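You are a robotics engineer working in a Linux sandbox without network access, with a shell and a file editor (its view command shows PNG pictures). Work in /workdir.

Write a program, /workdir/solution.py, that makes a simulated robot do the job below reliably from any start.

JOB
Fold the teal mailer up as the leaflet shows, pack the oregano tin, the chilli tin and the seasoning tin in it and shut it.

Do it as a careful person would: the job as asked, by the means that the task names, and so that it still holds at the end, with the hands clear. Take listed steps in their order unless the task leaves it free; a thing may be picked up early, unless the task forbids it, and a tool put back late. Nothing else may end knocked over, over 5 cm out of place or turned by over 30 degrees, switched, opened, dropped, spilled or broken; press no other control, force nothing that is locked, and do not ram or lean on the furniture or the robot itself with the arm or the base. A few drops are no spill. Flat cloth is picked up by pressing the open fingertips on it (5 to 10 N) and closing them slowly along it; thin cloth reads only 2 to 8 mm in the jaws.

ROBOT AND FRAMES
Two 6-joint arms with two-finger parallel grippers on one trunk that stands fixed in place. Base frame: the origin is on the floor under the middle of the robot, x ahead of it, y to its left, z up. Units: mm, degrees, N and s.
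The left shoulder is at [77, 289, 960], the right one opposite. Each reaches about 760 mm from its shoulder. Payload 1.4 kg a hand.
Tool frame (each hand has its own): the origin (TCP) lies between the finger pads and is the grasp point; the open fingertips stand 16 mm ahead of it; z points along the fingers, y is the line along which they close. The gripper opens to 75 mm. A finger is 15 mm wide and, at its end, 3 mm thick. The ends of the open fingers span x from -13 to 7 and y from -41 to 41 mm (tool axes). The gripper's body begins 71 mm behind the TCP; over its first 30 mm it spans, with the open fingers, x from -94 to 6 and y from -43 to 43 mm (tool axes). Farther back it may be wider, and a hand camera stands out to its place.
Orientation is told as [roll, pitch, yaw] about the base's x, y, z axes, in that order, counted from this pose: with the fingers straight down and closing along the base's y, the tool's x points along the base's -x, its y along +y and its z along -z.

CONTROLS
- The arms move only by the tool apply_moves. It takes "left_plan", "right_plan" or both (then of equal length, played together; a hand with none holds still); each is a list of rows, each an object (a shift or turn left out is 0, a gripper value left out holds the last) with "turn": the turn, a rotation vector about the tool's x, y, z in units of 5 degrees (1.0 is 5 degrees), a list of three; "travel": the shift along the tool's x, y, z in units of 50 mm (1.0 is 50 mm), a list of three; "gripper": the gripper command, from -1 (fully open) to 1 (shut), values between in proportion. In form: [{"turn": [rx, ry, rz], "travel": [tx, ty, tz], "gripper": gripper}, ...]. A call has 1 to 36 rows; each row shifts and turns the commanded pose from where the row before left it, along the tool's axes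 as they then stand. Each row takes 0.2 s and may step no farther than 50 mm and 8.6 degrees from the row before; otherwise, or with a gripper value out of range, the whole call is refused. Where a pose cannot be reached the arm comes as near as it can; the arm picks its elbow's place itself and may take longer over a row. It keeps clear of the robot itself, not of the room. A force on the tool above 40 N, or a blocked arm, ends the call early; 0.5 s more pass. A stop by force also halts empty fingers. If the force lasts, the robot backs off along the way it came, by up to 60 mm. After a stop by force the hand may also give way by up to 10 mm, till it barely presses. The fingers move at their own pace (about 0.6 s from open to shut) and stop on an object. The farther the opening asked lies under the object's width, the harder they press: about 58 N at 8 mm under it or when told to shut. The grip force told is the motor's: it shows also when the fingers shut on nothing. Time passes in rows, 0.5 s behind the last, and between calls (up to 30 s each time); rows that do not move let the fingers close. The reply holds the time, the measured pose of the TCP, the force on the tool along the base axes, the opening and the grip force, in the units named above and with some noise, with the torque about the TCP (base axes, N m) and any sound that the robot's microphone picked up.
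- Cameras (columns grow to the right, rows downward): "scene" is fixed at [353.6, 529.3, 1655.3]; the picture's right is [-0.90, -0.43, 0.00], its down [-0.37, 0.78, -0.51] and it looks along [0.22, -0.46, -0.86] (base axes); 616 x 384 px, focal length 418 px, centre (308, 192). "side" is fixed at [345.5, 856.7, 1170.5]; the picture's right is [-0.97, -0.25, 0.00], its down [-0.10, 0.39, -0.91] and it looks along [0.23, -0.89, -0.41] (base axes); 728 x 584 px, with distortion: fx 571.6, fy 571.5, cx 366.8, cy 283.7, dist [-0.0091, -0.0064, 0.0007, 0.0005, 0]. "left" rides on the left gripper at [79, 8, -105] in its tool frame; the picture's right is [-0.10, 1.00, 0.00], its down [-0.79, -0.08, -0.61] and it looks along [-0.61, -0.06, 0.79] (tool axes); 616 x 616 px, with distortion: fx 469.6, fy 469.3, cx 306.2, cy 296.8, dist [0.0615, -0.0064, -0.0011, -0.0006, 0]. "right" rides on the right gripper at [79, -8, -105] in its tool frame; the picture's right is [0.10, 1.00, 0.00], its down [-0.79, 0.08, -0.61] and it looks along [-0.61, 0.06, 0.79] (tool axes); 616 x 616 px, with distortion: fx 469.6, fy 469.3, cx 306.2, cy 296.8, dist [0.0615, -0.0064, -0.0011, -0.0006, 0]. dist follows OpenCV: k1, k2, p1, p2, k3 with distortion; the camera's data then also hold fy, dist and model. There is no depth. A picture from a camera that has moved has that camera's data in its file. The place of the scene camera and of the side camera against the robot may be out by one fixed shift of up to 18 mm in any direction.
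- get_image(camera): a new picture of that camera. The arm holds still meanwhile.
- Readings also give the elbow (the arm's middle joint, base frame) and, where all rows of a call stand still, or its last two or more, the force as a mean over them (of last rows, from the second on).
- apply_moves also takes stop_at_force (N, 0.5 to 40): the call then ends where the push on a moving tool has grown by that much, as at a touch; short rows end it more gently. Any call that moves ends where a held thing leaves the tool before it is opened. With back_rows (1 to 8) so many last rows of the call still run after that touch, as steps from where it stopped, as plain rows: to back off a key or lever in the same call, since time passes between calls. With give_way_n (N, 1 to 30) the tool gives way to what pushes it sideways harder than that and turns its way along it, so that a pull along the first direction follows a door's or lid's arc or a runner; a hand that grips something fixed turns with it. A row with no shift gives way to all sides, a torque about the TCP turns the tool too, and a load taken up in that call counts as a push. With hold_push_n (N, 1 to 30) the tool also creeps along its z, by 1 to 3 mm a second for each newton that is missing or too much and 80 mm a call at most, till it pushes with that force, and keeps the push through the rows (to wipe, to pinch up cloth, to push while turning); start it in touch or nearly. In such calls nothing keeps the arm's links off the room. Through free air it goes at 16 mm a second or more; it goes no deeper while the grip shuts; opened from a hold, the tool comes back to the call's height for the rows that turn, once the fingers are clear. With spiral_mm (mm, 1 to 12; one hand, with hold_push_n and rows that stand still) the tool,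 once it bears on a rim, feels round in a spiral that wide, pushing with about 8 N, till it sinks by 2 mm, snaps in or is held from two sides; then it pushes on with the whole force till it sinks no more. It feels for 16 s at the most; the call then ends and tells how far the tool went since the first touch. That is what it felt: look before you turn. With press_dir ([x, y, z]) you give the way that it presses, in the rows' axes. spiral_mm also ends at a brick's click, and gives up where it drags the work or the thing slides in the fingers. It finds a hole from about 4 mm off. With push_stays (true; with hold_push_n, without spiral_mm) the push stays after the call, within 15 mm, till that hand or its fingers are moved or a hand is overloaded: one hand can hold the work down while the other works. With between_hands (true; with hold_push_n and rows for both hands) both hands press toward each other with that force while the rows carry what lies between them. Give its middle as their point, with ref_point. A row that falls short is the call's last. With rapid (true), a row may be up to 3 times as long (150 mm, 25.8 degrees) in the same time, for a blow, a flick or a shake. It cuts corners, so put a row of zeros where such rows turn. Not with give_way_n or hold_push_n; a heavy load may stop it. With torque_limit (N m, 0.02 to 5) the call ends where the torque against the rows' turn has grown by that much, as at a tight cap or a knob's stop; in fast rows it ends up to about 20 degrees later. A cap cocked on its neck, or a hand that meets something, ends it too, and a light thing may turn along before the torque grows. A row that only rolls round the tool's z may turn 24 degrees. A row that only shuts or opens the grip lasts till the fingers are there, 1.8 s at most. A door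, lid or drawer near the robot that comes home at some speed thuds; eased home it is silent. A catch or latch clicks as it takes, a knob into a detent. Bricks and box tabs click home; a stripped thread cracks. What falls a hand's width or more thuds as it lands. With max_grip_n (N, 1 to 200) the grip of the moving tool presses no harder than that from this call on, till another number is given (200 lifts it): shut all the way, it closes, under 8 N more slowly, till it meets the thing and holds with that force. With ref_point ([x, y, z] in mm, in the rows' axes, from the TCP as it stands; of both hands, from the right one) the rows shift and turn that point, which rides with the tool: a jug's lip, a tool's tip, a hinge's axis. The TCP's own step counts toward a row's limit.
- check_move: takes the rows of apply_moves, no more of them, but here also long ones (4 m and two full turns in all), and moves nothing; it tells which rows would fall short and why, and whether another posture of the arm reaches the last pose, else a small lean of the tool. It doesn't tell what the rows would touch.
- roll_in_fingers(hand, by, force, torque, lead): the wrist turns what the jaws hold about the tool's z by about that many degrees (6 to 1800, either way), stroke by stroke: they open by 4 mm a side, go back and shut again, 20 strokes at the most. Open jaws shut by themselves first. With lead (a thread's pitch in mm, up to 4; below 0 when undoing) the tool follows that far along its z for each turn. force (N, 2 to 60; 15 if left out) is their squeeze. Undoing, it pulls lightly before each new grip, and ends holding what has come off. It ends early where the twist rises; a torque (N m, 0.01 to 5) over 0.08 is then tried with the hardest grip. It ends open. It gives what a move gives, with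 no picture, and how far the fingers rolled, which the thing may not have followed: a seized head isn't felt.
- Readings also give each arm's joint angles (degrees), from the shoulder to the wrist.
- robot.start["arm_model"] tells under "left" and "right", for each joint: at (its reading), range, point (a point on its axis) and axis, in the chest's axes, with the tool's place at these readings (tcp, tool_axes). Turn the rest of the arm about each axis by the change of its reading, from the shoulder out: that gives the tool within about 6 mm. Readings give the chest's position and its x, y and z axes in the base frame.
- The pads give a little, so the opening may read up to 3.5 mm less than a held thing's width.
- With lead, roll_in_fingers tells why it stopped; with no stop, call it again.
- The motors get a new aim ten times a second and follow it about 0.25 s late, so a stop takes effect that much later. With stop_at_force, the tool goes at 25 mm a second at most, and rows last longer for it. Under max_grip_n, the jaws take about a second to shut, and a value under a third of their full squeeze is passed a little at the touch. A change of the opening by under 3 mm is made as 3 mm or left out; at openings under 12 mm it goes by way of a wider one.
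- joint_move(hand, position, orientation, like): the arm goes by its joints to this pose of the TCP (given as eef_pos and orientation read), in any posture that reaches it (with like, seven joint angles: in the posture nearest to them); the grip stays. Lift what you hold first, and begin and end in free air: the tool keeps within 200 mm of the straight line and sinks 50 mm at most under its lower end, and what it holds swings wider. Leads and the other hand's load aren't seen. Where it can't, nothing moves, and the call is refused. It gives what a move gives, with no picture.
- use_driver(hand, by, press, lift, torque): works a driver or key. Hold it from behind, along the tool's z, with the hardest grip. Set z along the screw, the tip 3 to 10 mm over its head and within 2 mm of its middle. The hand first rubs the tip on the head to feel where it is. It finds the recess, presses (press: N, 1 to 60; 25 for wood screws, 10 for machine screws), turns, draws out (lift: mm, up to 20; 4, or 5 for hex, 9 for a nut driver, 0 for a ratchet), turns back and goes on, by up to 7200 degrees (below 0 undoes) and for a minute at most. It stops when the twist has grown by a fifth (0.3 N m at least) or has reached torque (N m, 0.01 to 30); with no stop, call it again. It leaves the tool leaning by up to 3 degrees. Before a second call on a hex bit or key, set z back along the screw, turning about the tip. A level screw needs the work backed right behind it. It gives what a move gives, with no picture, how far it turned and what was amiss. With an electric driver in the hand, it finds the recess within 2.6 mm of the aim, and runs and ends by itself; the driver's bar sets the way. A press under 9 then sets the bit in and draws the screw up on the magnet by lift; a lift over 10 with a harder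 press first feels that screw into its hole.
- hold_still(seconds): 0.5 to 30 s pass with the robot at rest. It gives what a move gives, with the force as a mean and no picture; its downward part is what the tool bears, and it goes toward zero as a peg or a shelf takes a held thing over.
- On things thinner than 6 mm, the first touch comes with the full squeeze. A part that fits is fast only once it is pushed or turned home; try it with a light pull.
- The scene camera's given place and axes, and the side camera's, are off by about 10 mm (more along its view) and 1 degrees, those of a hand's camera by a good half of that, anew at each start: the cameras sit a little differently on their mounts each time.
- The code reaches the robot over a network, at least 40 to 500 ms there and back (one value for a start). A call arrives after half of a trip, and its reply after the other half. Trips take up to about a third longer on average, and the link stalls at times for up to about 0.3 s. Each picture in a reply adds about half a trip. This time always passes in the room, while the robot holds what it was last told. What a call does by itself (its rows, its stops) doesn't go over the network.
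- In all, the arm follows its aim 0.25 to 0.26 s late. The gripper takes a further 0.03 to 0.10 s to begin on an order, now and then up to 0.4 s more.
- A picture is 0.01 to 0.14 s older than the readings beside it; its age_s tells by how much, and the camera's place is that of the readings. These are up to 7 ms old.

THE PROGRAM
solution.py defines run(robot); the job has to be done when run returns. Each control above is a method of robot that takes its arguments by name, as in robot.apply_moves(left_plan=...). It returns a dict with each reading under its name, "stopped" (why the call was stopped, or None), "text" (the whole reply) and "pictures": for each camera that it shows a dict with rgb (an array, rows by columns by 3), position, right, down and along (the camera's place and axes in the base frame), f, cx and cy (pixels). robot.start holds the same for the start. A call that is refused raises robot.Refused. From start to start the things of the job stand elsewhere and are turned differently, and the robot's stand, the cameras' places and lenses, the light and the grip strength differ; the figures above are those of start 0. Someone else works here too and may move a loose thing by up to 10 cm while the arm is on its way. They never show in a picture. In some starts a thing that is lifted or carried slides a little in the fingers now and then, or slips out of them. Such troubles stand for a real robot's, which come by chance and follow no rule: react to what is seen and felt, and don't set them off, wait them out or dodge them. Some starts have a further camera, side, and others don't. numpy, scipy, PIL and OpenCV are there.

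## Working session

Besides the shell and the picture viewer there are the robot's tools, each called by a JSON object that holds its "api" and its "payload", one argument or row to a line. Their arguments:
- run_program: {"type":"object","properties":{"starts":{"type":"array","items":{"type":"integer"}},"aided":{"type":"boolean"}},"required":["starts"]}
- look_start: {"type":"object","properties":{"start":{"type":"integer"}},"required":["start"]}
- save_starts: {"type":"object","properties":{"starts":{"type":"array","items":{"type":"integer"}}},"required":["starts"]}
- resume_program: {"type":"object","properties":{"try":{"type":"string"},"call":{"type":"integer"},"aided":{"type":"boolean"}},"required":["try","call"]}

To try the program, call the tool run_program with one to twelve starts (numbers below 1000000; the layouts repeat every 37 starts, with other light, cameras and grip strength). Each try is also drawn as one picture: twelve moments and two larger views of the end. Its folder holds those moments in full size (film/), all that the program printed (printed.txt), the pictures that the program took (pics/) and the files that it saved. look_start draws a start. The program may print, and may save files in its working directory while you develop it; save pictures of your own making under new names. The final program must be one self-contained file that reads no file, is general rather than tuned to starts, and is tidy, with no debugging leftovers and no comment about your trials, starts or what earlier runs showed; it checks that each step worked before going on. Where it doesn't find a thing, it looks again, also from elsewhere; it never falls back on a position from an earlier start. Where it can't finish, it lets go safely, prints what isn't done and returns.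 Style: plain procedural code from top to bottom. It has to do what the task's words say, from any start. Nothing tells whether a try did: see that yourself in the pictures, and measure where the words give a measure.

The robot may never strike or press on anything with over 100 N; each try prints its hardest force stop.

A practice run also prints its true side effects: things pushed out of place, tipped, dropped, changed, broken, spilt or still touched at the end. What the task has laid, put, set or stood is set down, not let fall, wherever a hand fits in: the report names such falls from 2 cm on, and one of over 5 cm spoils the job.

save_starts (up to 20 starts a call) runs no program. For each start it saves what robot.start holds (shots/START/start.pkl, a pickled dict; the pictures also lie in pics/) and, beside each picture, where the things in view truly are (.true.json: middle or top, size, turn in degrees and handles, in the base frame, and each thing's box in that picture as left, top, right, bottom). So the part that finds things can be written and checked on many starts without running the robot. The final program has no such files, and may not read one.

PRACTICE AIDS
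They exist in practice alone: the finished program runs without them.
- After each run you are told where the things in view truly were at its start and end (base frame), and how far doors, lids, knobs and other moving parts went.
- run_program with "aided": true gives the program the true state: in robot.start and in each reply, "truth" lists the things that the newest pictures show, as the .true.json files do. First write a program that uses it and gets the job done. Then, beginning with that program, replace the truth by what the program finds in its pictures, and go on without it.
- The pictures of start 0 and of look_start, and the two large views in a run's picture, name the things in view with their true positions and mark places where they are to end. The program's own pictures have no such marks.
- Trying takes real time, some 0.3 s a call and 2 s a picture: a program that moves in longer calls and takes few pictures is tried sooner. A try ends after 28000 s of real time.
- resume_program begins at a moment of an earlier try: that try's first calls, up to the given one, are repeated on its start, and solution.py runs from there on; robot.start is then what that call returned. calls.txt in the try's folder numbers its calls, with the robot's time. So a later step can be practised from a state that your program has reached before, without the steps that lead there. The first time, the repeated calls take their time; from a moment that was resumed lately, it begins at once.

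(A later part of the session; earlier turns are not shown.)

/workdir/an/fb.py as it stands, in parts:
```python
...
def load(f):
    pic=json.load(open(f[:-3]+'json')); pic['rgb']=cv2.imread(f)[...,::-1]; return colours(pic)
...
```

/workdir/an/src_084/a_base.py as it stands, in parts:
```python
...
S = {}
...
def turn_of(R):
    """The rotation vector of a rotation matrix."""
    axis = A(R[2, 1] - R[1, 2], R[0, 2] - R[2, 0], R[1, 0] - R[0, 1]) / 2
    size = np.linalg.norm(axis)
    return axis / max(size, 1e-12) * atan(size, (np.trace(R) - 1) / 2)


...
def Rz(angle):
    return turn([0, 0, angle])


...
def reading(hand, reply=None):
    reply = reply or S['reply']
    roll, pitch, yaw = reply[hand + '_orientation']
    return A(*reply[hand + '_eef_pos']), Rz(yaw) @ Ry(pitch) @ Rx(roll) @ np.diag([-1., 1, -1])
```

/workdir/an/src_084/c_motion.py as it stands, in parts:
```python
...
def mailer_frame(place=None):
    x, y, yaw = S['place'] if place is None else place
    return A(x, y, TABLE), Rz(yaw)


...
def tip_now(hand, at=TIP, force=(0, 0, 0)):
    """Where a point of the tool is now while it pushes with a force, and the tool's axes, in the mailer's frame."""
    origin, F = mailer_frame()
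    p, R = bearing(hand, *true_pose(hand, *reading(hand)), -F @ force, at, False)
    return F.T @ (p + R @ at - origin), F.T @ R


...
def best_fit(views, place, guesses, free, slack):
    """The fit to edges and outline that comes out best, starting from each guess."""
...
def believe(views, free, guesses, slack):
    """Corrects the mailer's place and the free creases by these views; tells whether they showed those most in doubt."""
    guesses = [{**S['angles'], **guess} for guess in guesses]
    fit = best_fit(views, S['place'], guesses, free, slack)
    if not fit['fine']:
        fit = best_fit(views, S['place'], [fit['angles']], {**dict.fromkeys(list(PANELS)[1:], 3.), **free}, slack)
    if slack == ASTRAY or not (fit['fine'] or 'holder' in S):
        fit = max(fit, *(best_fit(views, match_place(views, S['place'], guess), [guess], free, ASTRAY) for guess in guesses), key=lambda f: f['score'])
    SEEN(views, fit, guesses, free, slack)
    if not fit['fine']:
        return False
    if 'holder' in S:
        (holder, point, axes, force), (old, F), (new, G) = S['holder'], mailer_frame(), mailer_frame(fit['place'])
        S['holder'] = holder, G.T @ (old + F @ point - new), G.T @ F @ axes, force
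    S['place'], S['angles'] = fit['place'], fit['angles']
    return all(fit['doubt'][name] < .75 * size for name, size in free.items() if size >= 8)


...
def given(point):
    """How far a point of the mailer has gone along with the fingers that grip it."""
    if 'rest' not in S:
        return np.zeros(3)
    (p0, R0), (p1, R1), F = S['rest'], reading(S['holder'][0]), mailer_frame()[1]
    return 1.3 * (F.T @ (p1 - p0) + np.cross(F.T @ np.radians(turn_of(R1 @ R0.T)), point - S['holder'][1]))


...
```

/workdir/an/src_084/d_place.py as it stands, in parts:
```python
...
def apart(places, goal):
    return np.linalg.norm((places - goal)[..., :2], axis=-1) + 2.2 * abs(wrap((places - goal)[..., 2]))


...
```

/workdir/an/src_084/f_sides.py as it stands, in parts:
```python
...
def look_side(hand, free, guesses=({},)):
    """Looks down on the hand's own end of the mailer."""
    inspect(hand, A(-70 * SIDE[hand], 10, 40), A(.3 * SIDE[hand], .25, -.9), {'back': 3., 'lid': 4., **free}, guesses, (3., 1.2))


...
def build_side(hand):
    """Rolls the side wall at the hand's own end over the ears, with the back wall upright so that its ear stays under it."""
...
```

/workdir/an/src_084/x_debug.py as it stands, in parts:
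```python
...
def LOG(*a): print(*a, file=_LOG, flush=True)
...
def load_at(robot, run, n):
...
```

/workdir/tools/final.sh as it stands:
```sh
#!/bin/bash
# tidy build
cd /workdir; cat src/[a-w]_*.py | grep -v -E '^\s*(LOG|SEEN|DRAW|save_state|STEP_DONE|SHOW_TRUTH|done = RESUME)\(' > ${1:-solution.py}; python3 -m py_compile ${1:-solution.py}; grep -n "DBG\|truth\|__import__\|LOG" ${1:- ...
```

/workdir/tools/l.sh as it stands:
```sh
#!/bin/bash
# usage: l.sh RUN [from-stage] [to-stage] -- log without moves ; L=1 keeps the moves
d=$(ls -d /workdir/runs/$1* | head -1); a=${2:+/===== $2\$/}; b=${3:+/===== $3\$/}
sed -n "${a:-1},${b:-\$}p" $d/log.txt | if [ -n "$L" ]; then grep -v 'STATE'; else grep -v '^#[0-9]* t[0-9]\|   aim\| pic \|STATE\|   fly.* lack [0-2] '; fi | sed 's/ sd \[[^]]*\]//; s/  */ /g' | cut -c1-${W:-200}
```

```bash
cd /workdir; W=220 tools/l.sh 084_start215 sideL pack | head -50; cat src/f_sides.py | sed -n 1,330p
```

```text
===== sideL
make_way right 0 [425. 165. -95.] 14.0 way 14.0 [0. 0.] grip_wall
#335 look 177/238 m227 [-1. 1.1 0.4] back=87(0.7) lid=2(1.0) | 
make_way left 1 [425.2 169.2 -94.9] 14.0 way 14.0 [0. 0.] fold_ear
#358 look 44/250 m467 [ 0.6 6.5 -3.3] front=94(1.3) back=87(1.6) lid=4(2.4) tuck=-2(1.3) front ear R=90(3.0) back ear R=90(3.0) outer R=90(3.0) top R=80(3.0) inner R=100(3.0) wing R=0(3.0) front ear L=5(2.0) back ear L=-
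#360 look 78/238 m493 [ 1.4 11. -2.1] front=90(0.6) back=87(1.4) lid=6(2.0) tuck=-4(2.5) front ear R=90(3.0) back ear R=90(3.0) outer R=90(3.0) top R=80(3.0) inner R=100(3.0) wing R=0(3.0) front ear L=90(3.9) back ear L=
#362 look 129/296 m539 [ 1. 10.3 -2.5] front=89(0.4) back=90(1.1) lid=4(1.6) tuck=-2(3.0) front ear R=90(3.0) back ear R=90(3.0) outer R=90(3.0) top R=80(3.0) inner R=100(3.0) wing R=0(3.0) front ear L=90(3.2) back ear L
#364 look 116/300 m442 [ 0.5 9.3 -2.5] front=90(0.6) back=87(1.0) lid=6(1.6) tuck=-2(2.1) front ear R=90(3.0) back ear R=90(3.0) outer R=90(3.0) top R=80(3.0) inner R=100(3.0) wing R=0(3.0) front ear L=71(5.6) back ear L
FAILED sideL GiveUp('the mailer does not look as it should') | 
===== sideL
#373 look 199/245 m187 [ 1.8 1.7 -0.1] front=90(0.6) back=87(1.0) lid=2(1.3) tuck=-2(0.7) front ear R=90(6.0) back ear R=90(6.0) outer R=89(0.5) top R=80(6.0) inner R=100(6.0) wing R=2(0.8) front ear L=101(0.8) back ear 
#376 look 28/47 m87 [ 1.4 -2.3 0. ] | 
make_way left 0 [425. 165. -81.] 14.0 way 14.0 [0. 0.] fold_ear
#385 look 145/216 m253 [ 0.1 -1.2 0.9] back=90(0.7) lid=-2(1.0) | 
#404 look 178/217 m191 [ 3.2 -0. -1. ] back=90(0.6) lid=-2(0.8) front ear L=99(1.0) back ear L=85(0.9) | 
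make_way left 0 [425. 165. -74.] 14.0 way 14.0 [0. 0.] lift_side
#412 look 212/262 m251 [-1.9 0.7 0.9] back=89(0.5) lid=-1(0.7) | 
#426 look 245/312 m284 [ 1.4 0.1 -0.1] back=89(0.7) lid=-1(1.0) outer L=31(0.9) top L=3(4.1) inner L=3(4.3) front ear L=99(0.8) | 
make_way left 0 [428.8 167.3 -72.6] 14.0 way 14.0 [0. 0.] roll_side
OK sideL #454 493s wait 1560 cpu 110
===== pack


# ---------------------------------------------------------------- the ears and the side walls

def holding_path(point, axes):
    """Where a hand that grips a wall at a point comes from, where it is, and where it aims when it presses down."""
    return [step_to(point + 60 * Z, axes), step_to(point, axes), step_to(point - 50 * axes[:, 2] * (1, 1, 0), axes)]


def gripping_path(hand, wall):
    """How a hand takes the front wall, there also upright, or the side wall at its own end."""
    s = -SIDE[hand]
    if wall == 'side':
        return holding_path(A(95 * s, -18, 40), tool_axes(lean(Y, 36), -Y))
    x, slant = (62, 32) if wall == 'front' else (30, 5)
    return holding_path(A(x * s, -59, 38), tool_axes(lean(-s * X, slant), s * X))


def follow_holder():
    """Takes the mailer's place from where the hand that holds it has got to."""
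    hand, point, axes, force = S['holder']
    tip, now = tip_now(hand, force=-force * Z)
    spin, (origin, F) = turn_of(now @ axes.T)[2], mailer_frame()
    S['place'] = np.r_[(origin + F @ (tip - Rz(spin) @ point))[:2], S['place'][2] + spin]
    S['rest'] = reading(hand)


def grip_wall(hand, wall):
    """Takes a standing wall between the fingers; the other hand then lets go of the mailer."""
    path = gripping_path(hand, wall)
    point, axes = path[1]['point'], path[1]['axes']
    thinnest, thickest = (6, 13) if wall == 'side' else (.8, 6)
    if 'holder' in S:
        make_way(hand, [path])
    for _ in range(4):
        top = point if wall == 'side' else on('front', {}, point[0], -112, CARD / 2) * (1, 1, 0) + point[2] * Z
        place = S['place']
        hover(hand, top + 60 * Z, axes, opening(40))
        if 'holder' not in S and look(hand, slack=(2., .7)) and apart(S['place'], place) > 14:
            continue
        sweep({hand: [step_to(top, axes, rows=5), step_to(point, axes, opening(16), rows=4), step_to(point, axes, SHUT, rows=4)]})
        if thinnest < S['reply'][hand + '_width'] < thickest:
            break
        sweep({hand: [step_to(point, axes, opening(40), rows=4), step_to(point + 60 * Z, axes)]})
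        look_side(hand, {'front': 3.})
    else:
        raise GiveUp('the %s wall cannot be gripped' % wall)
    miss = (tip_now(hand)[0] - point) * (1, 1, 0)
    if 'holder' in S:
        drop_wall()
    S['holder'] = hand, point + miss - miss @ axes[:, 1] * axes[:, 1], axes, 0
    S['angles']['front'] = 90
    follow_holder()


def press_down(force, lift=0.):
    """Presses the held mailer on the table, or lifts it."""
    hand, point, axes, before = S['holder']
    sweep({hand: [step_to(point + lift * Z, axes, rows=4, force=-press * Z) for press in (min(force, before), force)]})
    S['holder'] = hand, point, axes, force
    if force and S['reply'][hand + '_width'] < .8:
        raise GiveUp('the mailer has slipped out of the fingers')
    if not lift:
        follow_holder()


def carry(way):
    """Slides the held mailer along a way."""
    hand, point, axes, _ = S['holder']
    press_down(0, 5)
    move({hand: [(*in_room(point + 5 * Z, axes, place=place), None) for place in way]}, step=12., swing=4.)
    S['place'] = way[-1]
    press_down(3)


def drop_wall():
    """Lets go of the wall that is held."""
    press_down(0)
    hand, point, axes, _ = S.pop('holder')
    del S['rest']
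    sweep({hand: [step_to(point, axes, opening(34), rows=3), step_to(point + 45 * Z - 10 * axes[:, 2], axes)]})


def carrying_ways(places, grip):
    """For each of many places, the best of a straight and some bowed ways there, and the room on it for the mailer and its holder."""
    shares, rim = np.linspace(0, 1, 25)[:, None], card_points(S['angles'])
    bows = np.array([(0, 0, 0), (0, 40, 0), (-40, 0, 0), (-50, 50, 0), (30, 60, 0), (-20, 90, 0)])[:, None, None]
    ways = S['place'] + shares * (places - S['place'])[:, None] + bows * sin(180 * shares)
    berths = np.minimum(apart(ways, S['place']), apart(ways, places[:, None])).clip(0, 42) / 3
    rooms = np.array([[room_for(bowed, rim, berth) + 4 for bowed, berth in zip(ways, berths)],
                      reach(S['holder'][0], ways.reshape(-1, 3), grip).reshape(ways.shape[:3]) + 10])
    least = (rooms.min(-1) - np.minimum(rooms[..., 0] - 14, 0)).min(0).clip(None, 14)
    return ways[least.argmax(0), np.arange(len(places))], least.max(0)


def make_way(hand, plans, then={}):
    """Slides the held mailer to where a hand can best follow one of these plans and, if it can be, what comes then; tells which."""
    holder, point, axes, _ = S['holder']
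    places, grip = np.r_[S['place'][None], PLACES], holding_path(point, axes)
    base = fitness(places, {holder: grip}).clip(None, 14)
    rooms = np.array([np.minimum(base, reach(hand, places, plan)) for plan in plans])
    liking = 7 * (np.arange(len(places)) == 0) - .012 * apart(places, S['place'])
    liking += sum(.6 * reach(next_hand, places, plan).clip(0, 12) for next_hand, plan in then.items())
    few = np.argsort(-rooms.max(0) - liking)[:250]
    ways, room = carrying_ways(places[few], grip)
    best = np.argmax(np.minimum(rooms.max(0)[few], room) + liking[few])
    LOG('make_way', hand, rooms[:, few[best]].argmax(), places[few[best]], '%.1f way %.1f' % (rooms[:, few[best]].max(), room[best]), (ways[best][12] - (ways[best][0] + ways[best][-1]) / 2)[:2].round(), __import__('inspect').stack()[1].function)
    if few[best]:
        park(OTHER[holder])
        carry(ways[best])
        look_side(OTHER[holder], {})
    return rooms[:, few[best]].argmax()


def take_hold(hand, wall, stopgap):
    """Takes a wall in a hand, unless it has one; where there is no room for that, another grip moves the mailer first."""
    path = gripping_path(hand, wall)
    if 'holder' not in S and reach(hand, S['place'][None], path)[0] < 0:
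        grip_wall(*stopgap)
        if stopgap[0] == hand:
            make_way(hand, [path])
            drop_wall()
    if 'holder' not in S or S['holder'][0] != hand:
        grip_wall(hand, wall)


def leave_for(hand, plan, then={}):
    """Leaves the mailer where a hand can follow a plan; one that stands free is taken again only if it is out of reach."""
    if 'holder' not in S and reach(hand, S['place'][None], plan)[0] < 0 and lid_slope() < 25:
        take_hold(hand, 'side', (OTHER[hand], 'side'))
    if 'holder' in S:
        make_way(hand, [plan], then)
        drop_wall()


def look_side(hand, free, guesses=({},)):
    """Looks down on the hand's own end of the mailer."""
    inspect(hand, A(-70 * SIDE[hand], 10, 40), A(.3 * SIDE[hand], .25, -.9), {'back': 3., 'lid': 4., **free}, guesses, (3., 1.2))


# The hand's rake, slew and slant at -10, 40, 90 and 150 degrees of an ear, when it is upright and when it lies low.
EAR_POSTURES = {'front': ([(0, 18, 20)] * 4, [(0, -38, 46), (0, -35, 46), (0, -15, 46), (0, 3, 46)]),
                'back': ([(12, 18, 28), (6, 14, 28), (14, 10, 24), (22, 0, 12)], [(0, 5, 46), (0, 0, 46), (3, -28, 46), (22, -35, 28)])}


def ear_path(hand, wall, angles, low, rest=-48):
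    """The way of a fingertip on the outer face of an ear that springs toward an angle of rest."""
    s, name = -SIDE[hand], wall + ' ear ' + hand[0].upper()
    path = []
    for angle in angles:
        rake, slew, slant = (np.interp(angle, (-10, 40, 90, 150), column) for column in zip(*EAR_POSTURES[wall][low]))
        axes = Rx(rake) @ Rz(s * slew) @ tool_axes(lean(-s * X, slant), -Y if low else -s * X)
        normal = inward(name, {wall: 88, name: angle})
        point = on(name, {wall: 88, name: angle}, *((132 * s, 82) if wall == 'back' else (135 * s, -82)), -1.5)
        path.append(step_to(point, axes, SHUT, 2, np.clip((angle - rest) / 22, 0, .8 + abs(angle) / 55) * normal, TIP + 5 * X * np.clip(3 * axes[:, 0] @ normal, -1, 1)))
    return path


def beside(hand, w, height=0.):
    """A waypoint moved out to the hand's own side, clear of the ears and wings."""
    return {**w, 'point': A(-190 * SIDE[hand], w['point'][1], w['point'][2] + height), 'force': np.zeros(3), 'rows': 1}


def fold_ear(hand, wall, end):
    """Folds an ear far in and holds it there, so that it springs back to about square."""
    name = wall + ' ear ' + hand[0].upper()
    start = S['angles'][name] if not -13 < S['angles'][name] < 40 else -13

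    def plans(low):
        way_in = ear_path(hand, wall, (min(start - 25, 55),), low, start)
        way_out = ear_path(hand, wall, np.linspace(end, 60, 5), low, 85)
        return ([beside(hand, way_in[0], 70), beside(hand, way_in[0])] + way_in, ear_path(hand, wall, np.linspace(start + 8, end, 10 if start < 40 else 6), low, start - 15),
                way_out + [beside(hand, way_out[-1]), beside(hand, way_out[-1], 70)])

    way_in, path, way_out = plans(make_way(hand, [sum(plans(low), []) for low in (False, True)]))
    press_down(14)
    hover(hand, way_in[0]['point'], way_in[0]['axes'], SHUT, way_in[0]['at'])
    braced(hand, way_in)
    swing(hand, path, 6)
    call('hold_still', seconds=5)
    braced(hand, way_out)
    S['angles'][name] = 88


def roll_path(hand, y=-22, shut=False):
    """The way of the fingers that raise a side wall and roll it over: one follows the inner wall, one backs the outer."""
    s, side = -SIDE[hand], hand[0].upper()
    stages = np.array([(10, 4, 52), (25, 12, 52), (38, 20, 50), (51, 27, 48), (64, 34, 46), (77, 42, 44), (88, 52, 40), (90, 70, 32),
                       (90, 88, 23), (90, 105, 15), (90, 122, 9), (90, 138, 4), (90, 153, 1), (90, 167, 0)], float)
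    path = []
    for outer, roll, slope in stages:
        angles = {'outer ' + side: outer, 'top ' + side: roll / 2, 'inner ' + side: roll / 2}
        point, normal = on('inner ' + side, angles, 211 * s, y, -1), inward('inner ' + side, angles)
        width = np.interp(outer, (38, 64), (0, 0 if shut else 60)) if outer < 80 else (103 - s * point[0]) / cos(slope)
        axes = Rx(np.interp(slope, (5, 35), (12, 0))) @ tool_axes(lean(-s * X, slope), -Y)
        force = (1.2 + roll / 45) * normal
        force -= s * X * max(0, 220 + s * np.cross(point - 98 * s * X, force)[1]) / 60 * (roll > 80)
        path.append(step_to(point, axes, opening(width), 2, force, fingertip(axes, width, -s * X)))
    return path


def lift_side(hand):
    """Goes under the side wall while the other hand lifts the mailer, and bends it up far enough to stay off the table."""
    s, path = -SIDE[hand], roll_path(hand, shut=True)[:5]
    under = [step_to((x * s, -26, z), path[0]['axes'], SHUT, rows) for x, z, rows in ((262, 70, 1), (258, 8, 1), (216, 6, 4))]
    make_way(hand, [under + path])
    hover(hand, under[0]['point'], under[0]['axes'])
    press_down(0, 34)
    sweep({hand: under})
    press_down(12)
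    swing(hand, path, 6)
    braced(hand, [step_to(w['point'], w['axes'], rows=2) for w in path[:0:-1]] + [step_to((255 * s, -22, 60), path[0]['axes'])])


def nudging_path(hand, angles, x=124):
    """The way of a fingertip behind a wing of the lid, while the back wall has these angles."""
    s = -SIDE[hand]
    return [step_to(on('wing ' + hand[0].upper(), {'back': back}, x * s, 195, -2), tool_axes(lean(-s * X, 50), -Y), SHUT, 2, at=TIP + 5 * X) for back in angles]


def right_back_wall(hand, end):
    """Swings the back wall upright by pushing on a wing of the lid from behind."""
    start = S['angles']['back']
    w = nudging_path(hand, [start - 14], 175)[0]
    path = nudging_path(hand, (start - 14, start, 90, (90 + end) / 2, end, end, (90 + end) / 2, 90, 80, 70)) + nudging_path(hand, [70], 180)
    make_way(hand, [[w] + path], {hand: sum(rolling_plans(hand), [])})
    press_down(12)
    hover(hand, w['point'], w['axes'])
    braced(hand, path)


def rolling_plans(hand):
    """The way to a side wall, the way that rolls it over, and its end.  A wall that has curled is raised from behind."""
    s, side, path = -SIDE[hand], hand[0].upper(), roll_path(hand)[1:]
    way_in = [step_to((x * s, -22, z), path[0]['axes'], SHUT, rows) for x, z, rows in ((255, 70, 1), (245, 40, 1), (200, 40, 3))]
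    end = [step_to((85 * s, -22, z), path[-1]['axes'], opening(38)) for z in (5, 85)]
    if S['angles'].get('outer ' + side, 0) > 75:
        return end[1:] * 2, [], end
    if S['angles'].get('top ' + side, 0) + S['angles'].get('inner ' + side, 0) > 70:
        name, axes = 'outer ' + side, Rx(14) @ tool_axes(lean(-s * X, 40), -Y)
        path = [step_to(on(name, angles, 141 * s, -22, -1), axes, opening(70), 3, .5 * k * inward(name, angles), fingertip(axes, 68, s * X))
                for k, angles in enumerate(bending({name: 90}, 4), 1)] + path[-6:]
        way_in = [beside(hand, path[0], 40), beside(hand, path[0])]
    return way_in, path, end


def tabs_home():
    return S['heard'].count('click') > 1


def roll_side(hand):
    """Rolls the raised side wall over the ears, squeezes its tabs over their slots and strokes them in."""
    s, (way_in, path, end) = -SIDE[hand], rolling_plans(hand)
    at = lambda x, z, width, rows, down=0: step_to((x * s, -22, z), end[0]['axes'], opening(width), rows, -down * Z)
    height = lambda: max(tip_now(hand)[0][2], 8)
    make_way(hand, [way_in + path + end])
    press_down(12)
    hover(hand, way_in[0]['point'], way_in[0]['axes'], way_in[0]['grip'], way_in[0]['at'])
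    braced(hand, way_in[1:])
    swing(hand, path, 7)
    for attempt in range(3):
        braced(hand, [at(85, 20, 38, 3), at(85, 7, 38, 5, 3 + 3 * attempt)])
        if height() > 43:
            break
        z = height()
        for width in (22, 12, 0):
            braced(hand, [at(101 - max(width, 12) / 2, z, width, 4)])
        if S['reply'][hand + '_width'] < 12:
            x = s * tip_now(hand)[0][0]
            for _ in range(3):
                if not tabs_home():
                    sweep({hand: [at(x, height(), 17, 4), at(x, 29, 17, 4)]}, max_grip_n=7)
                    braced(hand, [at(x, 29, 0, 10)])
                if not tabs_home():
                    drag = min(1.7 * S['reply'][hand + '_grasp_force'], 21)
                    braced(hand, [at(x, 10, 0, 8, drag), at(x, 10, 0, 3, drag + 4)])
                    braced(hand, [at(x, height() + 6, 0, 6)])
            break
    sweep({hand: [at(95, height(), 34, 4)]}, max_grip_n=200)
    braced(hand, [at(96, 85, 34, 1)])


def seat_tabs(hand):
    """Presses on the top of a rolled side wall till its tabs are home."""
    axes, point = roll_path(hand)[-1]['axes'], A(-93.5 * SIDE[hand], -10, 66)
    hover(hand, point + 25 * Z, axes)
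    braced(hand, [step_to(point + height * Z, axes, rows=4, force=-force * Z) for height, force in ((0, 0), (0, 16), (0, 16), (0, 0), (25, 0))])


def fold_ears(hand):
    """Folds in both ears at the hand's own end of the mailer, so far that the side wall can rise beside them."""
    ears = {wall: wall + ' ear ' + hand[0].upper() for wall in ('front', 'back')}
    ends, least = {'front': 152, 'back': 152}, {'front': 85, 'back': 76}
    for attempt in range(7):
        wall = next((wall for wall in ears if S['angles'][ears[wall]] < least[wall] - 3 * (attempt > 3)), None)
        if wall is None:
            return
        fold_ear(hand, wall, ends[wall])
        ends[wall] = min(ends[wall] + 5, 166)
        look_side(hand, {**dict.fromkeys(ears.values(), 6.), ears[wall]: 8.}, [{ears[wall]: angle} for angle in (0, 45, 70, 90)])
    raise GiveUp('the %s ears do not stay in' % hand)


def build_side(hand):
    """Rolls the side wall at the hand's own end over the ears, with the back wall upright so that its ear stays under it."""
    side = hand[0].upper()
    outer, top, inner = (name + side for name in ('outer ', 'top ', 'inner '))
    free, rolled = dict.fromkeys((outer, top, inner), 6.), lambda *angles: dict(zip((outer, top, inner), angles))
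    S['heard'], nudges, seatings = '', 0, 0
    for _ in range(12):
        if S['angles'].get(outer, 0) < 14:
            fold_ears(hand)
            lift_side(hand)
            look_side(hand, {**free, 'front ear ' + side: 5.}, [rolled(0, 0, 0), rolled(20, 4, 4), rolled(35, 8, 8)])
        elif S['angles']['back'] < (84 if nudges < 2 else 80):
            nudges += 1
            right_back_wall(hand, 110 if nudges < 2 else 115)
            look_side(hand, {}, [{'back': angle} for angle in (75, 85, 92)])
        else:
            nudges = 0
            roll_side(hand)
            if not tabs_home():
                look_side(hand, free, [rolled(90, 80, 100), rolled(55, 25, 25), rolled(55, 45, 50), rolled(30, 8, 8)])
            if tabs_home() or S['angles'][outer] > 75:
                S['angles'].update({**rolled(90, 80, 100), 'front ear ' + side: 90, 'back ear ' + side: 90})
                seat_tabs(hand)
                seatings += 1
                if tabs_home() or seatings > 2:
                    return
    raise GiveUp('the %s side wall does not lock' % hand)
```

```bash
cd /workdir; L=1 W=160 tools/l.sh 084_start215 sideL pack | sed -n 14,48p; python3 - <<'EOF'
import cv2,numpy as np
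ims=[cv2.resize(cv2.imread('runs/084_start215/fit_%s.jpg'%n),(500,500)) for n in ('358_0','358_1','360_1','362_1','364_1','373_0')]
cv2.imwrite('view/mont.png',np.vstack([np.hstack(ims[:3]),np.hstack(ims[3:])]))
EOF
```

```text
#339 t835 L[-67. -58. 86.] F[ 0. 1. -2.] w33.5 g0 | 
make_way left 1 [425.2 169.2 -94.9] 14.0 way 14.0 [0. 0.] fold_ear
#340 t840 R[ 95.5 -19.2 38.3] F[-2. -0. 15.] w8.6 g53 | 
#341 t844 L[-189. -89.1 94.9] F[1. 2. 2.] w0.0 g41 | 
#342 t846 L[-126. -90.7 21.1] F[-1. -0. -2.] w0.0 g41 R[ 98.5 -19.4 38.2] F[ 1. -0. 17.] w8.6 g53 | 
#343 t847 L[-136.3 -67.5 25.2] F[ 2. -4. 1.] w0.0 g40 R[ 97.8 -20.5 38.1] F[ 1. -1. 15.] w8.6 g53 | 
 aim [-134.6 -66.2 24.2] f 0.9 lag -4.3 [ 4.3 -3.8 -3.3]
#344 t848 L[-132.1 -59. 23. ] F[ 3. -5. 4.] w0.0 g40 R[ 97.2 -20.5 38.4] F[-3. 3. 14.] w8.6 g53 | 
 aim [-134.7 -54.1 24.6] f 0.3 lag -0.8 [-0.7 -0.6 -0.8]
#345 t849 L[-129.2 -48.6 23.9] F[-2. -2. -1.] w0.0 g41 R[ 98. -19.6 38.1] F[ 1. -1. 15.] w8.6 g53 | 
 aim [-131.1 -42.4 25. ] f 0.4 lag 2.5 [ 0.7 2.5 -2. ]
#346 t850 L[-123.1 -36. 22.9] F[ 5. -7. 3.] w0.0 g41 R[ 97.1 -20.8 38.2] F[-1. -0. 14.] w8.6 g53 | 
 aim [-124.3 -32.4 25.4] f 1.2 lag -1.2 [-1. -0.6 0. ]
#347 t851 L[-115.5 -25.2 23.5] F[ 3. -6. 3.] w0.0 g41 R[ 96.9 -20.7 38.2] F[-1. -1. 15.] w8.6 g54 | 
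 aim [-114.7 -24.9 25.7] f 1.3 lag -1.3 [-0.7 -1.5 -0.2]
#348 t852 L[-105.5 -19. 23.6] F[ 3. -6. 1.] w0.0 g41 R[ 97.3 -20.3 38.1] F[ 4. -2. 15.] w8.6 g53 | 
 aim [-103.3 -20.6 25.8] f 1.4 lag 0.4 [ 0.4 -0.1 -0.6]
#349 t854 L[-91.3 -16.4 24.2] F[-1. -1. -1.] w0.0 g41 R[ 97.7 -19.8 38.3] F[-1. 0. 13.] w8.6 g53 | 
 aim [-91.2 -19.9 25.8] f 1.8 lag -1.6 [-1.4 1.3 -0.1]
#350 t854 L[-88.5 -16.6 24.4] F[-4. -1. 1.] w0.0 g41 R[ 98.3 -18.9 38.4] F[ 3. -2. 14.] w8.6 g53 | 
 aim [-79.4 -22.9 25.7] f 1.8 lag 7.1 [ 8.5 1.2 -0.2]
#351 t856 L[-84.7 -17. 25.8] F[-9. 2. 2.] w0.0 g41 R[102.7 -16.5 38.2] F[ 3. -3. 15.] w8.9 g53 | 
 aim [-69. -29.2 25.5] f 3.0 lag 11.2 [20.5 5. -2.2]
#352 t857 L[-57.5 -30.2 22.3] F[0. 1. 2.] w0.0 g40 R[111. -12.1 38.5] F[-0. -0. 16.] w8.9 g53 | 
 aim [-61.1 -38.4 25.2] f 4.2 lag -11.3 [11.3 18.9 -2.5]
#354 t866 L[-188.7 -26.1 93.9] F[-1. 0. -4.] w0.0 g41 R[108.8 -14.6 37.9] F[ 1. 0. 16.] w8.9 g53 | 
#355 t870 L[-150.6 -34. 186.4] F[-3. 2. -3.] w0.0 g40 | 
#357 t872 L[-96.9 -5.6 216.7] F[-2. 2. -1.] w0.0 g41 | 
#358 look 44/250 m467 [ 0.6 6.5 -3.3] front=94(1.3) back=87(1.6) lid=4(2.4) tuck=-2(1.3) front ear R=90(3.0) back ear R=90(3.0) outer R=90(3.0) top R=80(3.0) in
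#359 t877 L[-148.2 -99.3 168.1] F[1. 0. 1.] w0.0 g41 | 
#360 look 78/238 m493 [ 1.4 11. -2.1] front=90(0.6) back=87(1.4) lid=6(2.0) tuck=-4(2.5) front ear R=90(3.0) back ear R=90(3.0) outer R=90(3.0) top R=80(3.0) in
#361 t881 L[-133. -86.3 252.8] F[ 0. -0. -2.] w0.0 g41 | 
#362 look 129/296 m539 [ 1. 10.3 -2.5] front=89(0.4) back=90(1.1) lid=4(1.6) tuck=-2(3.0) front ear R=90(3.0) back ear R=90(3.0) outer R=90(3.0) top R=80(3.0) i
#363 t885 L[-181.6 -37.4 238.7] F[ 6. -3. -2.] w0.0 g41 | 
#364 look 116/300 m442 [ 0.5 9.3 -2.5] front=90(0.6) back=87(1.0) lid=6(1.6) tuck=-2(2.1) front ear R=90(3.0) back ear R=90(3.0) outer R=90(3.0) top R=80(3.0) i
```

View /workdir/view/mont.png

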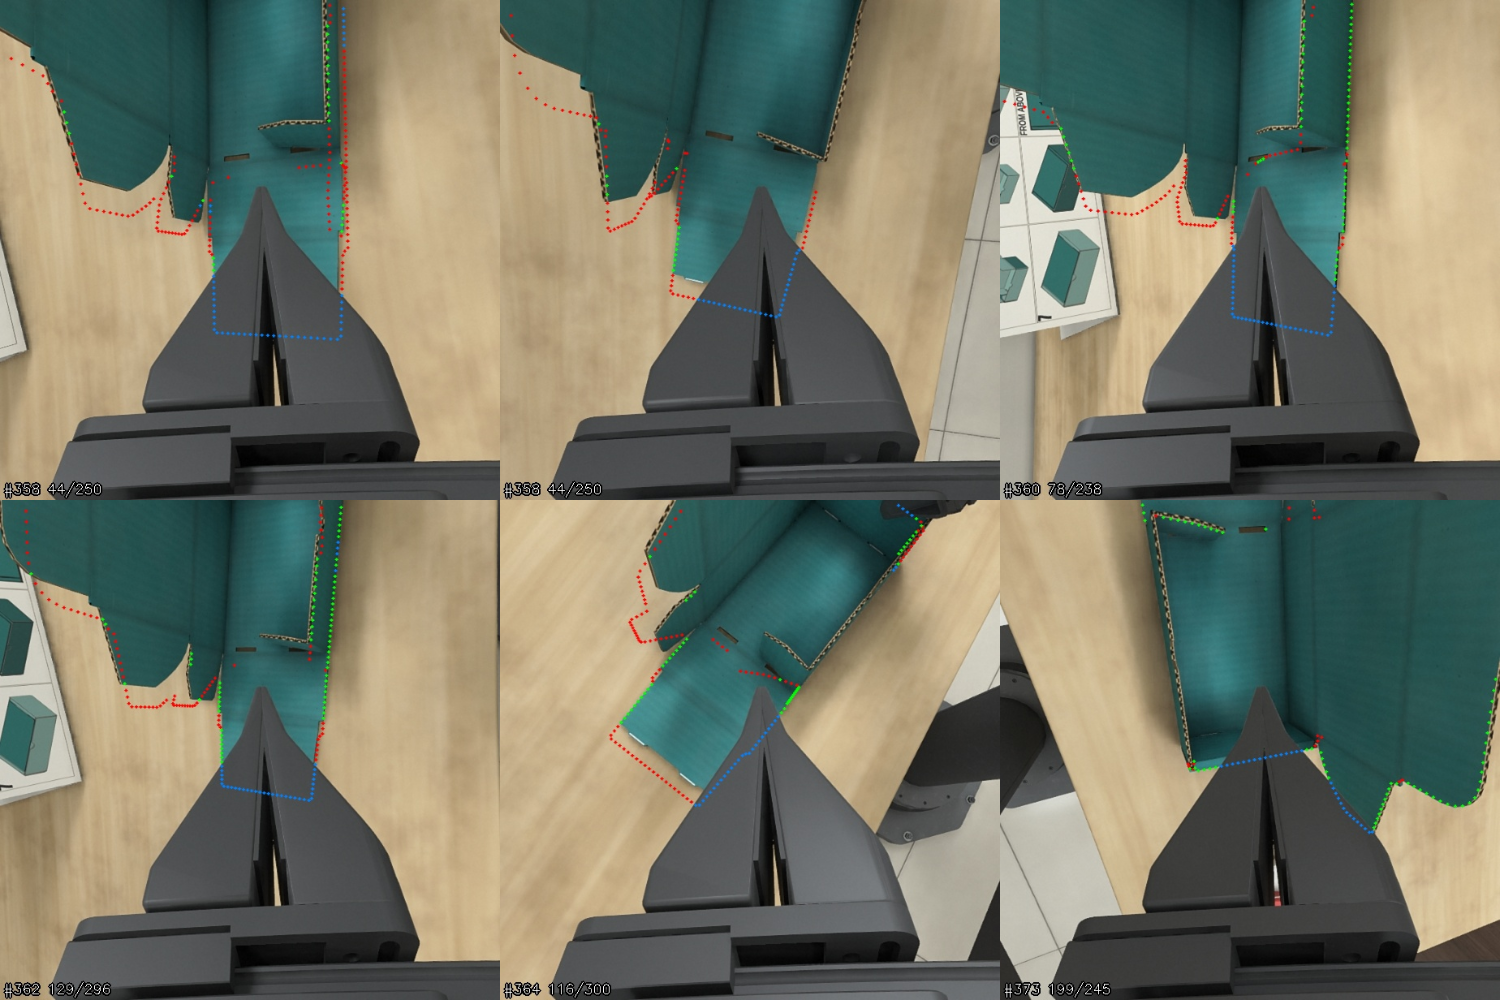

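```bash
cd /workdir; cat > tools/held.py <<'EOF'
import glob,pickle,re,sys,numpy as np
np.set_printoptions(precision=1,suppress=True)
tot=0
for d in sorted(sum((glob.glob('runs/%s_*'%a) for a in sys.argv[1:]),[])):
    T={}
    try:
        f=open(d+'/trace.pkl','rb')
        while 1:
            k,s=pickle.load(f);T[k]=s
    except (EOFError,FileNotFoundError): pass
    last={};base={};stage='';prev=None
    for l in open(d+'/log.txt'):
        if l.startswith('====='): stage=l.split()[1]
        m=re.match(r'#(\d+) t',l)
        if m:
            n=int(m.group(1))
            for h,v in re.findall(r'\b([LR])\[([^]]*)\]',l): last[h]=np.array(v.split(),float)
            s=T.get(n,{})
            if 'rest' in s and 'holder' in s and (prev is None or not np.allclose(s['rest'][0],prev)):
                prev=s['rest'][0]; h=s['holder'][0][0].upper(); last.pop(h,0)
        m=re.match(r'#(\d+) look (\d+)/(\d+) m\d+ \[([^]]*)\]',l)
        if m:
            s=T.get(int(m.group(1))-1,{})
            if 'rest' in s and 'holder' in s:
                tot+=1;h=s['holder'][0][0].upper()
                if h in last:
                    dd=(last[h]-s['holder'][1])[:2]
                    if np.linalg.norm(dd)>7: print(d[5:],stage,m.group(1),dd,'look',m.group(2),m.group(3),m.group(4))
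print(tot)
EOF
python3 tools/held.py 072 076 077 084 | tail -70; grep -n "follow_holder\|'rest'" src/*.py
```

```text
072_start113 sideL 425 [9.6 8.4] look 95 273  3.2  6.  -0.4
072_start113 sideL 427 [9.6 8.4] look 101 284  2.3  6.1 -0.5
072_start113 sideL 429 [9.6 8.4] look 99 258  0.7  5.2 -0.5
072_start113 sideL 431 [9.6 8.4] look 53 194  1.3  3.3 -0.7
072_start113 sideL 468 [-13.3  -4.1] look 82 255 -1.1 -1.4  1. 
072_start113 sideL 470 [-13.3  -4.1] look 72 253  0.6 -0.7  1.3
072_start113 sideL 472 [-13.3  -4.1] look 140 309 -5.7  2.  -0.3
072_start113 sideL 474 [-13.3  -4.1] look 110 298 -4.6  0.4  0.7
072_start113 sideL 569 [ 9.4 -4.8] look 172 301  5.1 -2.2  0.4
072_start113 sideL 607 [ 6.6 -3.3] look 107 191 -2.3  2.8 -0.9
072_start118 sideL 345 [11.6  1. ] look 258 365 12.1  9.5 -3.4
072_start118 sideL 360 [8.8 2.7] look 291 373 -0.1  1.3  0.2
072_start129 wingR 593 [-2.5 -6.8] look 255 353 -1.8 -2.  -0.1
072_start129 wingR 615 [-2.  -6.9] look 215 299 0.8 0.5 0.1
072_start133 sideL 345 [11.1  0.1] look 300 412 11.2  8.1 -2. 
072_start133 sideL 347 [21.6  5.3] look 326 420 1.2 1.1 0.3
076_start149 tuck 592 [ 2.9 -6.5] look 173 196 -1.  -1.2  0.4
077_start171 tuck 623 [-5.5 -5.6] look 164 215 -5.8 -6.6  3.4
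077_start174 wingR 549 [-1.8 -7.8] look 233 250 -0.  -0.6  0.1
077_start175 sideL 403 [10.7 -1. ] look 230 287  9.   6.8 -2.3
077_start175 sideL 405 [18.9  2.4] look 290 330  0.7  0.8 -0. 
084_start207 sideL 325 [12.   0.1] look 104 259  1.8  8.4 -2. 
084_start207 sideL 327 [12.   0.1] look 131 275  2.8  9.1 -1.9
084_start207 sideL 329 [12.   0.1] look 214 329 10.4  8.5 -1.9
084_start215 sideL 358 [13.8  2.1] look 44 250  0.6  6.5 -3.3
084_start215 sideL 360 [13.8  2.1] look 78 238  1.4 11.  -2.1
084_start215 sideL 362 [13.8  2.1] look 129 296  1.  10.3 -2.5
084_start215 sideL 364 [13.8  2.1] look 116 300  0.5  9.3 -2.5
1019
src/c_motion.py:420:        return step_to(point, axes, force=force - press * Z, torque=np.cross(w['point'] - point, force) * (0, 0, 'rest' in S))
src/c_motion.py:427:    if 'rest' not in S:
src/c_motion.py:429:    (p0, R0), (p1, R1), F = S['rest'], reading(S['holder'][0]), mailer_frame()[1]
src/f_sides.py:19:def follow_holder():
src/f_sides.py:25:    S['rest'] = reading(hand)
src/f_sides.py:53:    follow_holder()
src/f_sides.py:64:        follow_holder()
src/f_sides.py:80:    del S['rest']
src/i_job.py:36:        drop_wall() if 'rest' in S else let_go()
src/x_debug.py:24:            with open('trace.pkl', 'ab') as f: pickle.dump((DBG['n'], {a: b for a, b in S.items() if a in ('aim', 'place', 'angles', 'holder', 'rest', 'tins')}), f)
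src/x_debug.py:61:    S.pop('holder', 0), S.pop('rest', 0), S.update(small); save_state('loaded')
```

```bash
cd /workdir; grep -n -A4 "^def apart" src/*.py; python3 - <<'EOF'
p='src/f_sides.py'; s=open(p).read()
a=s.index('def follow_holder'); b=s.index('def grip_wall')
s=s[:a]+'''def held_place():
    """The mailer's place, going by where the hand that grips it has got to."""
    hand, point, axes, force = S['holder']
    tip, now = tip_now(hand, force=-force * Z)
    spin, (origin, F) = turn_of(now @ axes.T)[2], mailer_frame()
    return np.r_[(origin + F @ (tip - Rz(spin) @ point))[:2], S['place'][2] + spin]


def follow_holder():
    S['place'], S['rest'] = held_place(), reading(S['holder'][0])


'''+s[b:]
open(p,'w').write(s)
p='src/c_motion.py'; s=open(p).read()
s=s.replace('''    fit = best_fit(views, S['place'], guesses, free, slack)
    if not fit['fine']:
        fit = best_fit(views, S['place'], [fit['angles']]''','''    shoved = 'rest' in S and np.linalg.norm(given(S['holder'][1])[:2]) > 9
    places = [S['place'], held_place()] if shoved else [S['place']]
    fit = max((best_fit(views, place, guesses, free, slack) for place in places), key=lambda f: f['score'])
    if apart(fit['place'], places[-1]) < apart(fit['place'], places[0]):
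        follow_holder()
    if not fit['fine']:
        fit = best_fit(views, S['place'], [fit['angles']]''')
open(p,'w').write(s)
EOF
cat > exp/eE.py <<'EOF'

def run(robot):
    load_at(robot, '084_start215', 354)
    S['idle'] = set()
    S['angles']['front ear L'] = 88
    LOG('place', S['place'], 'held', held_place(), S['holder'][1])
    look_side('left', {'back ear L': 6., 'front ear L': 8.}, [{'front ear L': angle} for angle in (0, 45, 70, 90)])
    LOG('place', S['place'], 'held', held_place(), S['holder'][1])
    build_side('left')
    LOG('done', S['heard'].count('click'))
EOF
tools/mk.sh exp/eE.py
```

```text
src/d_place.py:84:def apart(places, goal):
src/d_place.py-85-    return np.linalg.norm((places - goal)[..., :2], axis=-1) + 2.2 * abs(wrap((places - goal)[..., 2]))
src/d_place.py-86-
src/d_place.py-87-
src/d_place.py-88-def pushes():
```

{"api": "resume_program", "payload": {
  "try": "084_start215",
  "call": 354,
  "aided": true
}}

```text
start 215: the program ran to its end; ended at 1043 s after 81 calls; force stops 0; side effects: gift right side is still touched; gift right inner is still touched; picture: runs/087_start215/film.png
truly, at the start (base frame, mm): teal mailer middle [459.0, 199.0, 741.0], turned -61.0 degrees; oregano tin middle [338.0, -179.0, 753.0], turned -68.0 degrees; teal mailer inside top [463.0, 201.0, 743.0], turned -61.0 degrees; chilli tin middle [413.0, -159.0, 753.0], turned -85.0 degrees; seasoning tin middle [489.0, -140.0, 753.0], turned -71.0 degrees; teal mailer front wall middle [380.0, 156.0, 741.0], turned to 0.0 degrees (shut 90.0, open 0.0); teal mailer left front ear middle [323.0, 262.0, 741.0], turned to -0.0 degrees (shut 90.0, open 0.0); teal mailer right front ear middle [440.0, 50.0, 741.0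], turned to -0.0 degrees (shut 90.0, open 0.0); teal mailer left outer wall middle [396.0, 313.0, 741.0], turned to -0.0 degrees (shut 90.0, open 0.0); teal mailer left wall top middle [379.0, 344.0, 741.0], turned to 0.0 degrees (shut 90.0, open 0.0); teal mailer left inner wall middle [363.0, 374.0, 741.0], turned to 0.0 degrees (shut 90.0, open 0.0); teal mailer right outer wall middle [522.0, 86.0, 741.0], turned to -0.0 degrees (shut 90.0, open 0.0); teal mailer back wall middle [539.0, 243.0, 741.0], turned to -0.0 degrees (shut 90.0, open 0.0); teal mailer right wall top middle [539.0, 55.0, 741.0], turned to 0.0 degrees (shut 90.0, open 0.0); teal mailer left back ear middle [479.0, 349.0, 741.0], turned to 0.0 degrees (shut 90.0, open 0.0); teal mailer right inner wall middle [556.0, 25.0, 741.0], turned to 0.0 degrees (shut 90.0, open 0.0)
truly, at the end (base frame, mm): teal mailer middle [422.0, 135.0, 741.0], turned -75.0 degrees; oregano tin middle [338.0, -179.0, 753.0], turned -68.0 degrees; teal mailer inside top [426.0, 136.0, 743.0], turned -75.0 degrees; chilli tin middle [413.0, -159.0, 753.0], turned -85.0 degrees; seasoning tin middle [489.0, -140.0, 753.0], turned -71.0 degrees; teal mailer right front ear middle [415.0, 35.0, 772.0], turned to 89.7 degrees (shut 90.0, open 0.0); teal mailer right wall top middle [446.0, 43.0, 805.0], turned to 82.3 degrees (shut 90.0, open 0.0); teal mailer right inner wall middle [445.0, 46.0, 774.0], turned to 98.1 degrees (shut 90.0, open 0.0); teal mailer right outer wall middle [447.0, 40.0, 773.0], turned to 90.2 degrees (shut 90.0, open 0.0); teal mailer left wall top middle [398.0, 227.0, 805.0], turned to 81.3 degrees (shut 90.0, open 0.0); teal mailer right back ear middle [478.0, 51.0, 772.0], turned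 to 89.7 degrees (shut 90.0, open 0.0); teal mailer left front ear middle [367.0, 219.0, 772.0], turned to 89.5 degrees (shut 90.0, open 0.0); teal mailer left inner wall middle [399.0, 223.0, 775.0], turned to 98.0 degrees (shut 90.0, open 0.0); teal mailer left outer wall middle [397.0, 230.0, 773.0], turned to 89.6 degrees (shut 90.0, open 0.0); teal mailer left lid wing middle [454.0, 257.0, 863.0], turned to 5.9 degrees (shut 90.0, open 0.0); teal mailer left back ear middle [431.0, 235.0, 772.0], turned to 89.5 degrees (shut 90.0, open 0.0)
truly, parts that move: teal mailer front wall turns from 90 (shut) to 0 (open) degrees: 0 at the start, 0 to 146.7 on the way, 90.1 at the end; teal mailer left front ear turns from 90 (shut) to 0 (open) degrees: -0 at the start, -27.9 to 170.6 on the way, 89.5 at the end; teal mailer right front ear turns from 90 (shut) to 0 (open) degrees: -0 at the start, -27.9 to 150.7 on the way, 89.7 at the end; teal mailer left outer wall turns from 90 (shut) to 0 (open) degrees: -0 at the start, -0 to 90.4 on the way, 89.6 at the end; teal mailer left wall top turns from 90 (shut) to 0 (open) degrees: 0 at the start, 0 to 98.2 on the way, 81.3 at the end; teal mailer left inner wall turns from 90 (shut) to 0 (open) degrees: 0 at the start, 0 to 107.8 on the way, 98 at the end; teal mailer right outer wall turns from 90 (shut) to 0 (open) degrees: -0 at the start, -0 to 90.4 on the way, 90.2 at the end; teal mailer back wall turns from 90 (shut) to 0 (open) degrees: -0 at the start, -0 to 145.4 on the way, 88.5 at the end
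```

```bash
cd /workdir; W=230 tools/l.sh 087_start215
```

```text
place [425.9 172. -94.7] held [434.3 159.6 -97.1] [ 95. -16.7 40. ]
#358 look 175/212 m215 [ 5.4 1.4 -0.6] back=90(0.6) lid=-2(0.9) back ear L=-12(0.8) front ear L=99(1.2) | M[429 155 741] y-98 t0 back=88 beR=90 feL~100 feR=90 front=90 inR=97 outR=90 topR=83 wL=3
place [435.1 154.1 -97.7] held [435.1 154.1 -97.7] [ 89.8 -17.2 40. ]
make_way left 0 [425. 135. -88.] 14.0 way 14.0 [0. 0.] fold_ear
#366 look 281/358 m227 [-4. -1.2 0.9] back=90(0.5) lid=-3(0.6) | M[416 143 742] y-87 t1 back=88 beR=90 feL=100 feR=90 front=90 inR=98 outR=90 topR=82 wL~3
#385 look 181/224 m275 [ 1.8 -1.3 -0.1] back=90(0.6) lid=-2(0.8) front ear L=99(1.0) back ear L=90(0.7) | M[416 143 741] y-87 t0 back=88 beL~152 beR=90 feL~100 feR=90 front=90 inR=98 outR=90 topR=82 wL=3
make_way left 0 [425. 135. -74.] 14.0 way 14.0 [0. 0.] lift_side
#393 look 207/261 m253 [-2.4 0.4 0.2] back=90(0.6) lid=-1(0.8) | M[418 139 742] y-74 t0 back=88 beL~90 beR=90 feL~100 feR=90 front=90 inR=98 outR=90 topR=82 wL=3
#407 look 233/293 m281 [ 0.8 -0.1 -0.1] back=89(0.5) lid=-1(0.6) outer L=30(1.0) top L=3(4.2) inner L=3(4.3) front ear L=99(0.8) | M[416 138 741] y-74 t0 back=88 beL~90 beR=90 feL~100 feR=90 front=90 inR=98 outL~70 outR=90 topR=82
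make_way left 0 [424.8 138.3 -74.1] 14.0 way 14.0 [0. 0.] roll_side
done 2
```

```bash
cd /workdir; diff -r an/src_084 src; tools/final.sh; cp -r src an/src_088; cp solution.py an/solution_088.py; wc solution.py; python3 -m pyflakes solution.py 2>&1 | head; grep -n "open(\|pickle\|imwrite\|SEEN\|DRAW\|SPOIL\|show(" solution.py; ls runs | tail -3
```

```text
diff -r an/src_084/c_motion.py src/c_motion.py
349c349,353
<     fit = best_fit(views, S['place'], guesses, free, slack)
---
>     shoved = 'rest' in S and np.linalg.norm(given(S['holder'][1])[:2]) > 9
>     places = [S['place'], held_place()] if shoved else [S['place']]
>     fit = max((best_fit(views, place, guesses, free, slack) for place in places), key=lambda f: f['score'])
>     if apart(fit['place'], places[-1]) < apart(fit['place'], places[0]):
>         follow_holder()
diff -r an/src_084/f_sides.py src/f_sides.py
19,20c19,20
< def follow_holder():
<     """Takes the mailer's place from where the hand that holds it has got to."""
---
> def held_place():
>     """The mailer's place, going by where the hand that grips it has got to."""
24,25c24,28
<     S['place'] = np.r_[(origin + F @ (tip - Rz(spin) @ point))[:2], S['place'][2] + spin]
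<     S['rest'] = reading(hand)
---
>     return np.r_[(origin + F @ (tip - Rz(spin) @ point))[:2], S['place'][2] + spin]
> 
> 
> def follow_holder():
>     S['place'], S['rest'] = held_place(), reading(S['holder'][0])
diff -r an/src_084/g_tins.py src/g_tins.py
65,66c65,66
<     """Draws a tin toward the right shoulder with the fingertips on its top, the hand stretched out on its side."""
<     top = A(*S['tins'][name], TABLE + 22)
---
>     """Draws a tin toward the right shoulder, the hand stretched out on its side and the fingertips as far over its far rim as they get."""
>     top = A(*S['tins'][name], TABLE + 20)
68c68,69
<     R = max((tool_axes(lean(out, 54), side * np.cross(Z, out)) for side in (1, -1)), key=lambda R: clearance('right', top + 10 * Z - R @ TIP, R))
---
>     R = max((tool_axes(lean(out, 54), side * np.cross(Z, out)) for side in (1, -1)), key=lambda R: clearance('right', top + 12 * Z - R @ TIP, R))
>     top = top + out * next((beyond for beyond in range(34, 0, -4) if margin('right', top + beyond * out - R @ TIP, R) > 4), 0)
71c72
<     move({'right': [(*pose(*stage), SHUT, 5) for stage in ((0, 4, 0), (0, 0, 5), (32, 0, 5), (32, 6, 0), (32, 60, 0))]})
---
>     move({'right': [(*pose(*stage), SHUT, 5) for stage in ((0, 4, 0), (0, 0, 4), (32, 0, 4), (32, 6, 0), (32, 60, 0))]})
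  2178  15441 108840 solution.py
python3.13: No module named pyflakes
085_start207
086_start207
087_start215
```

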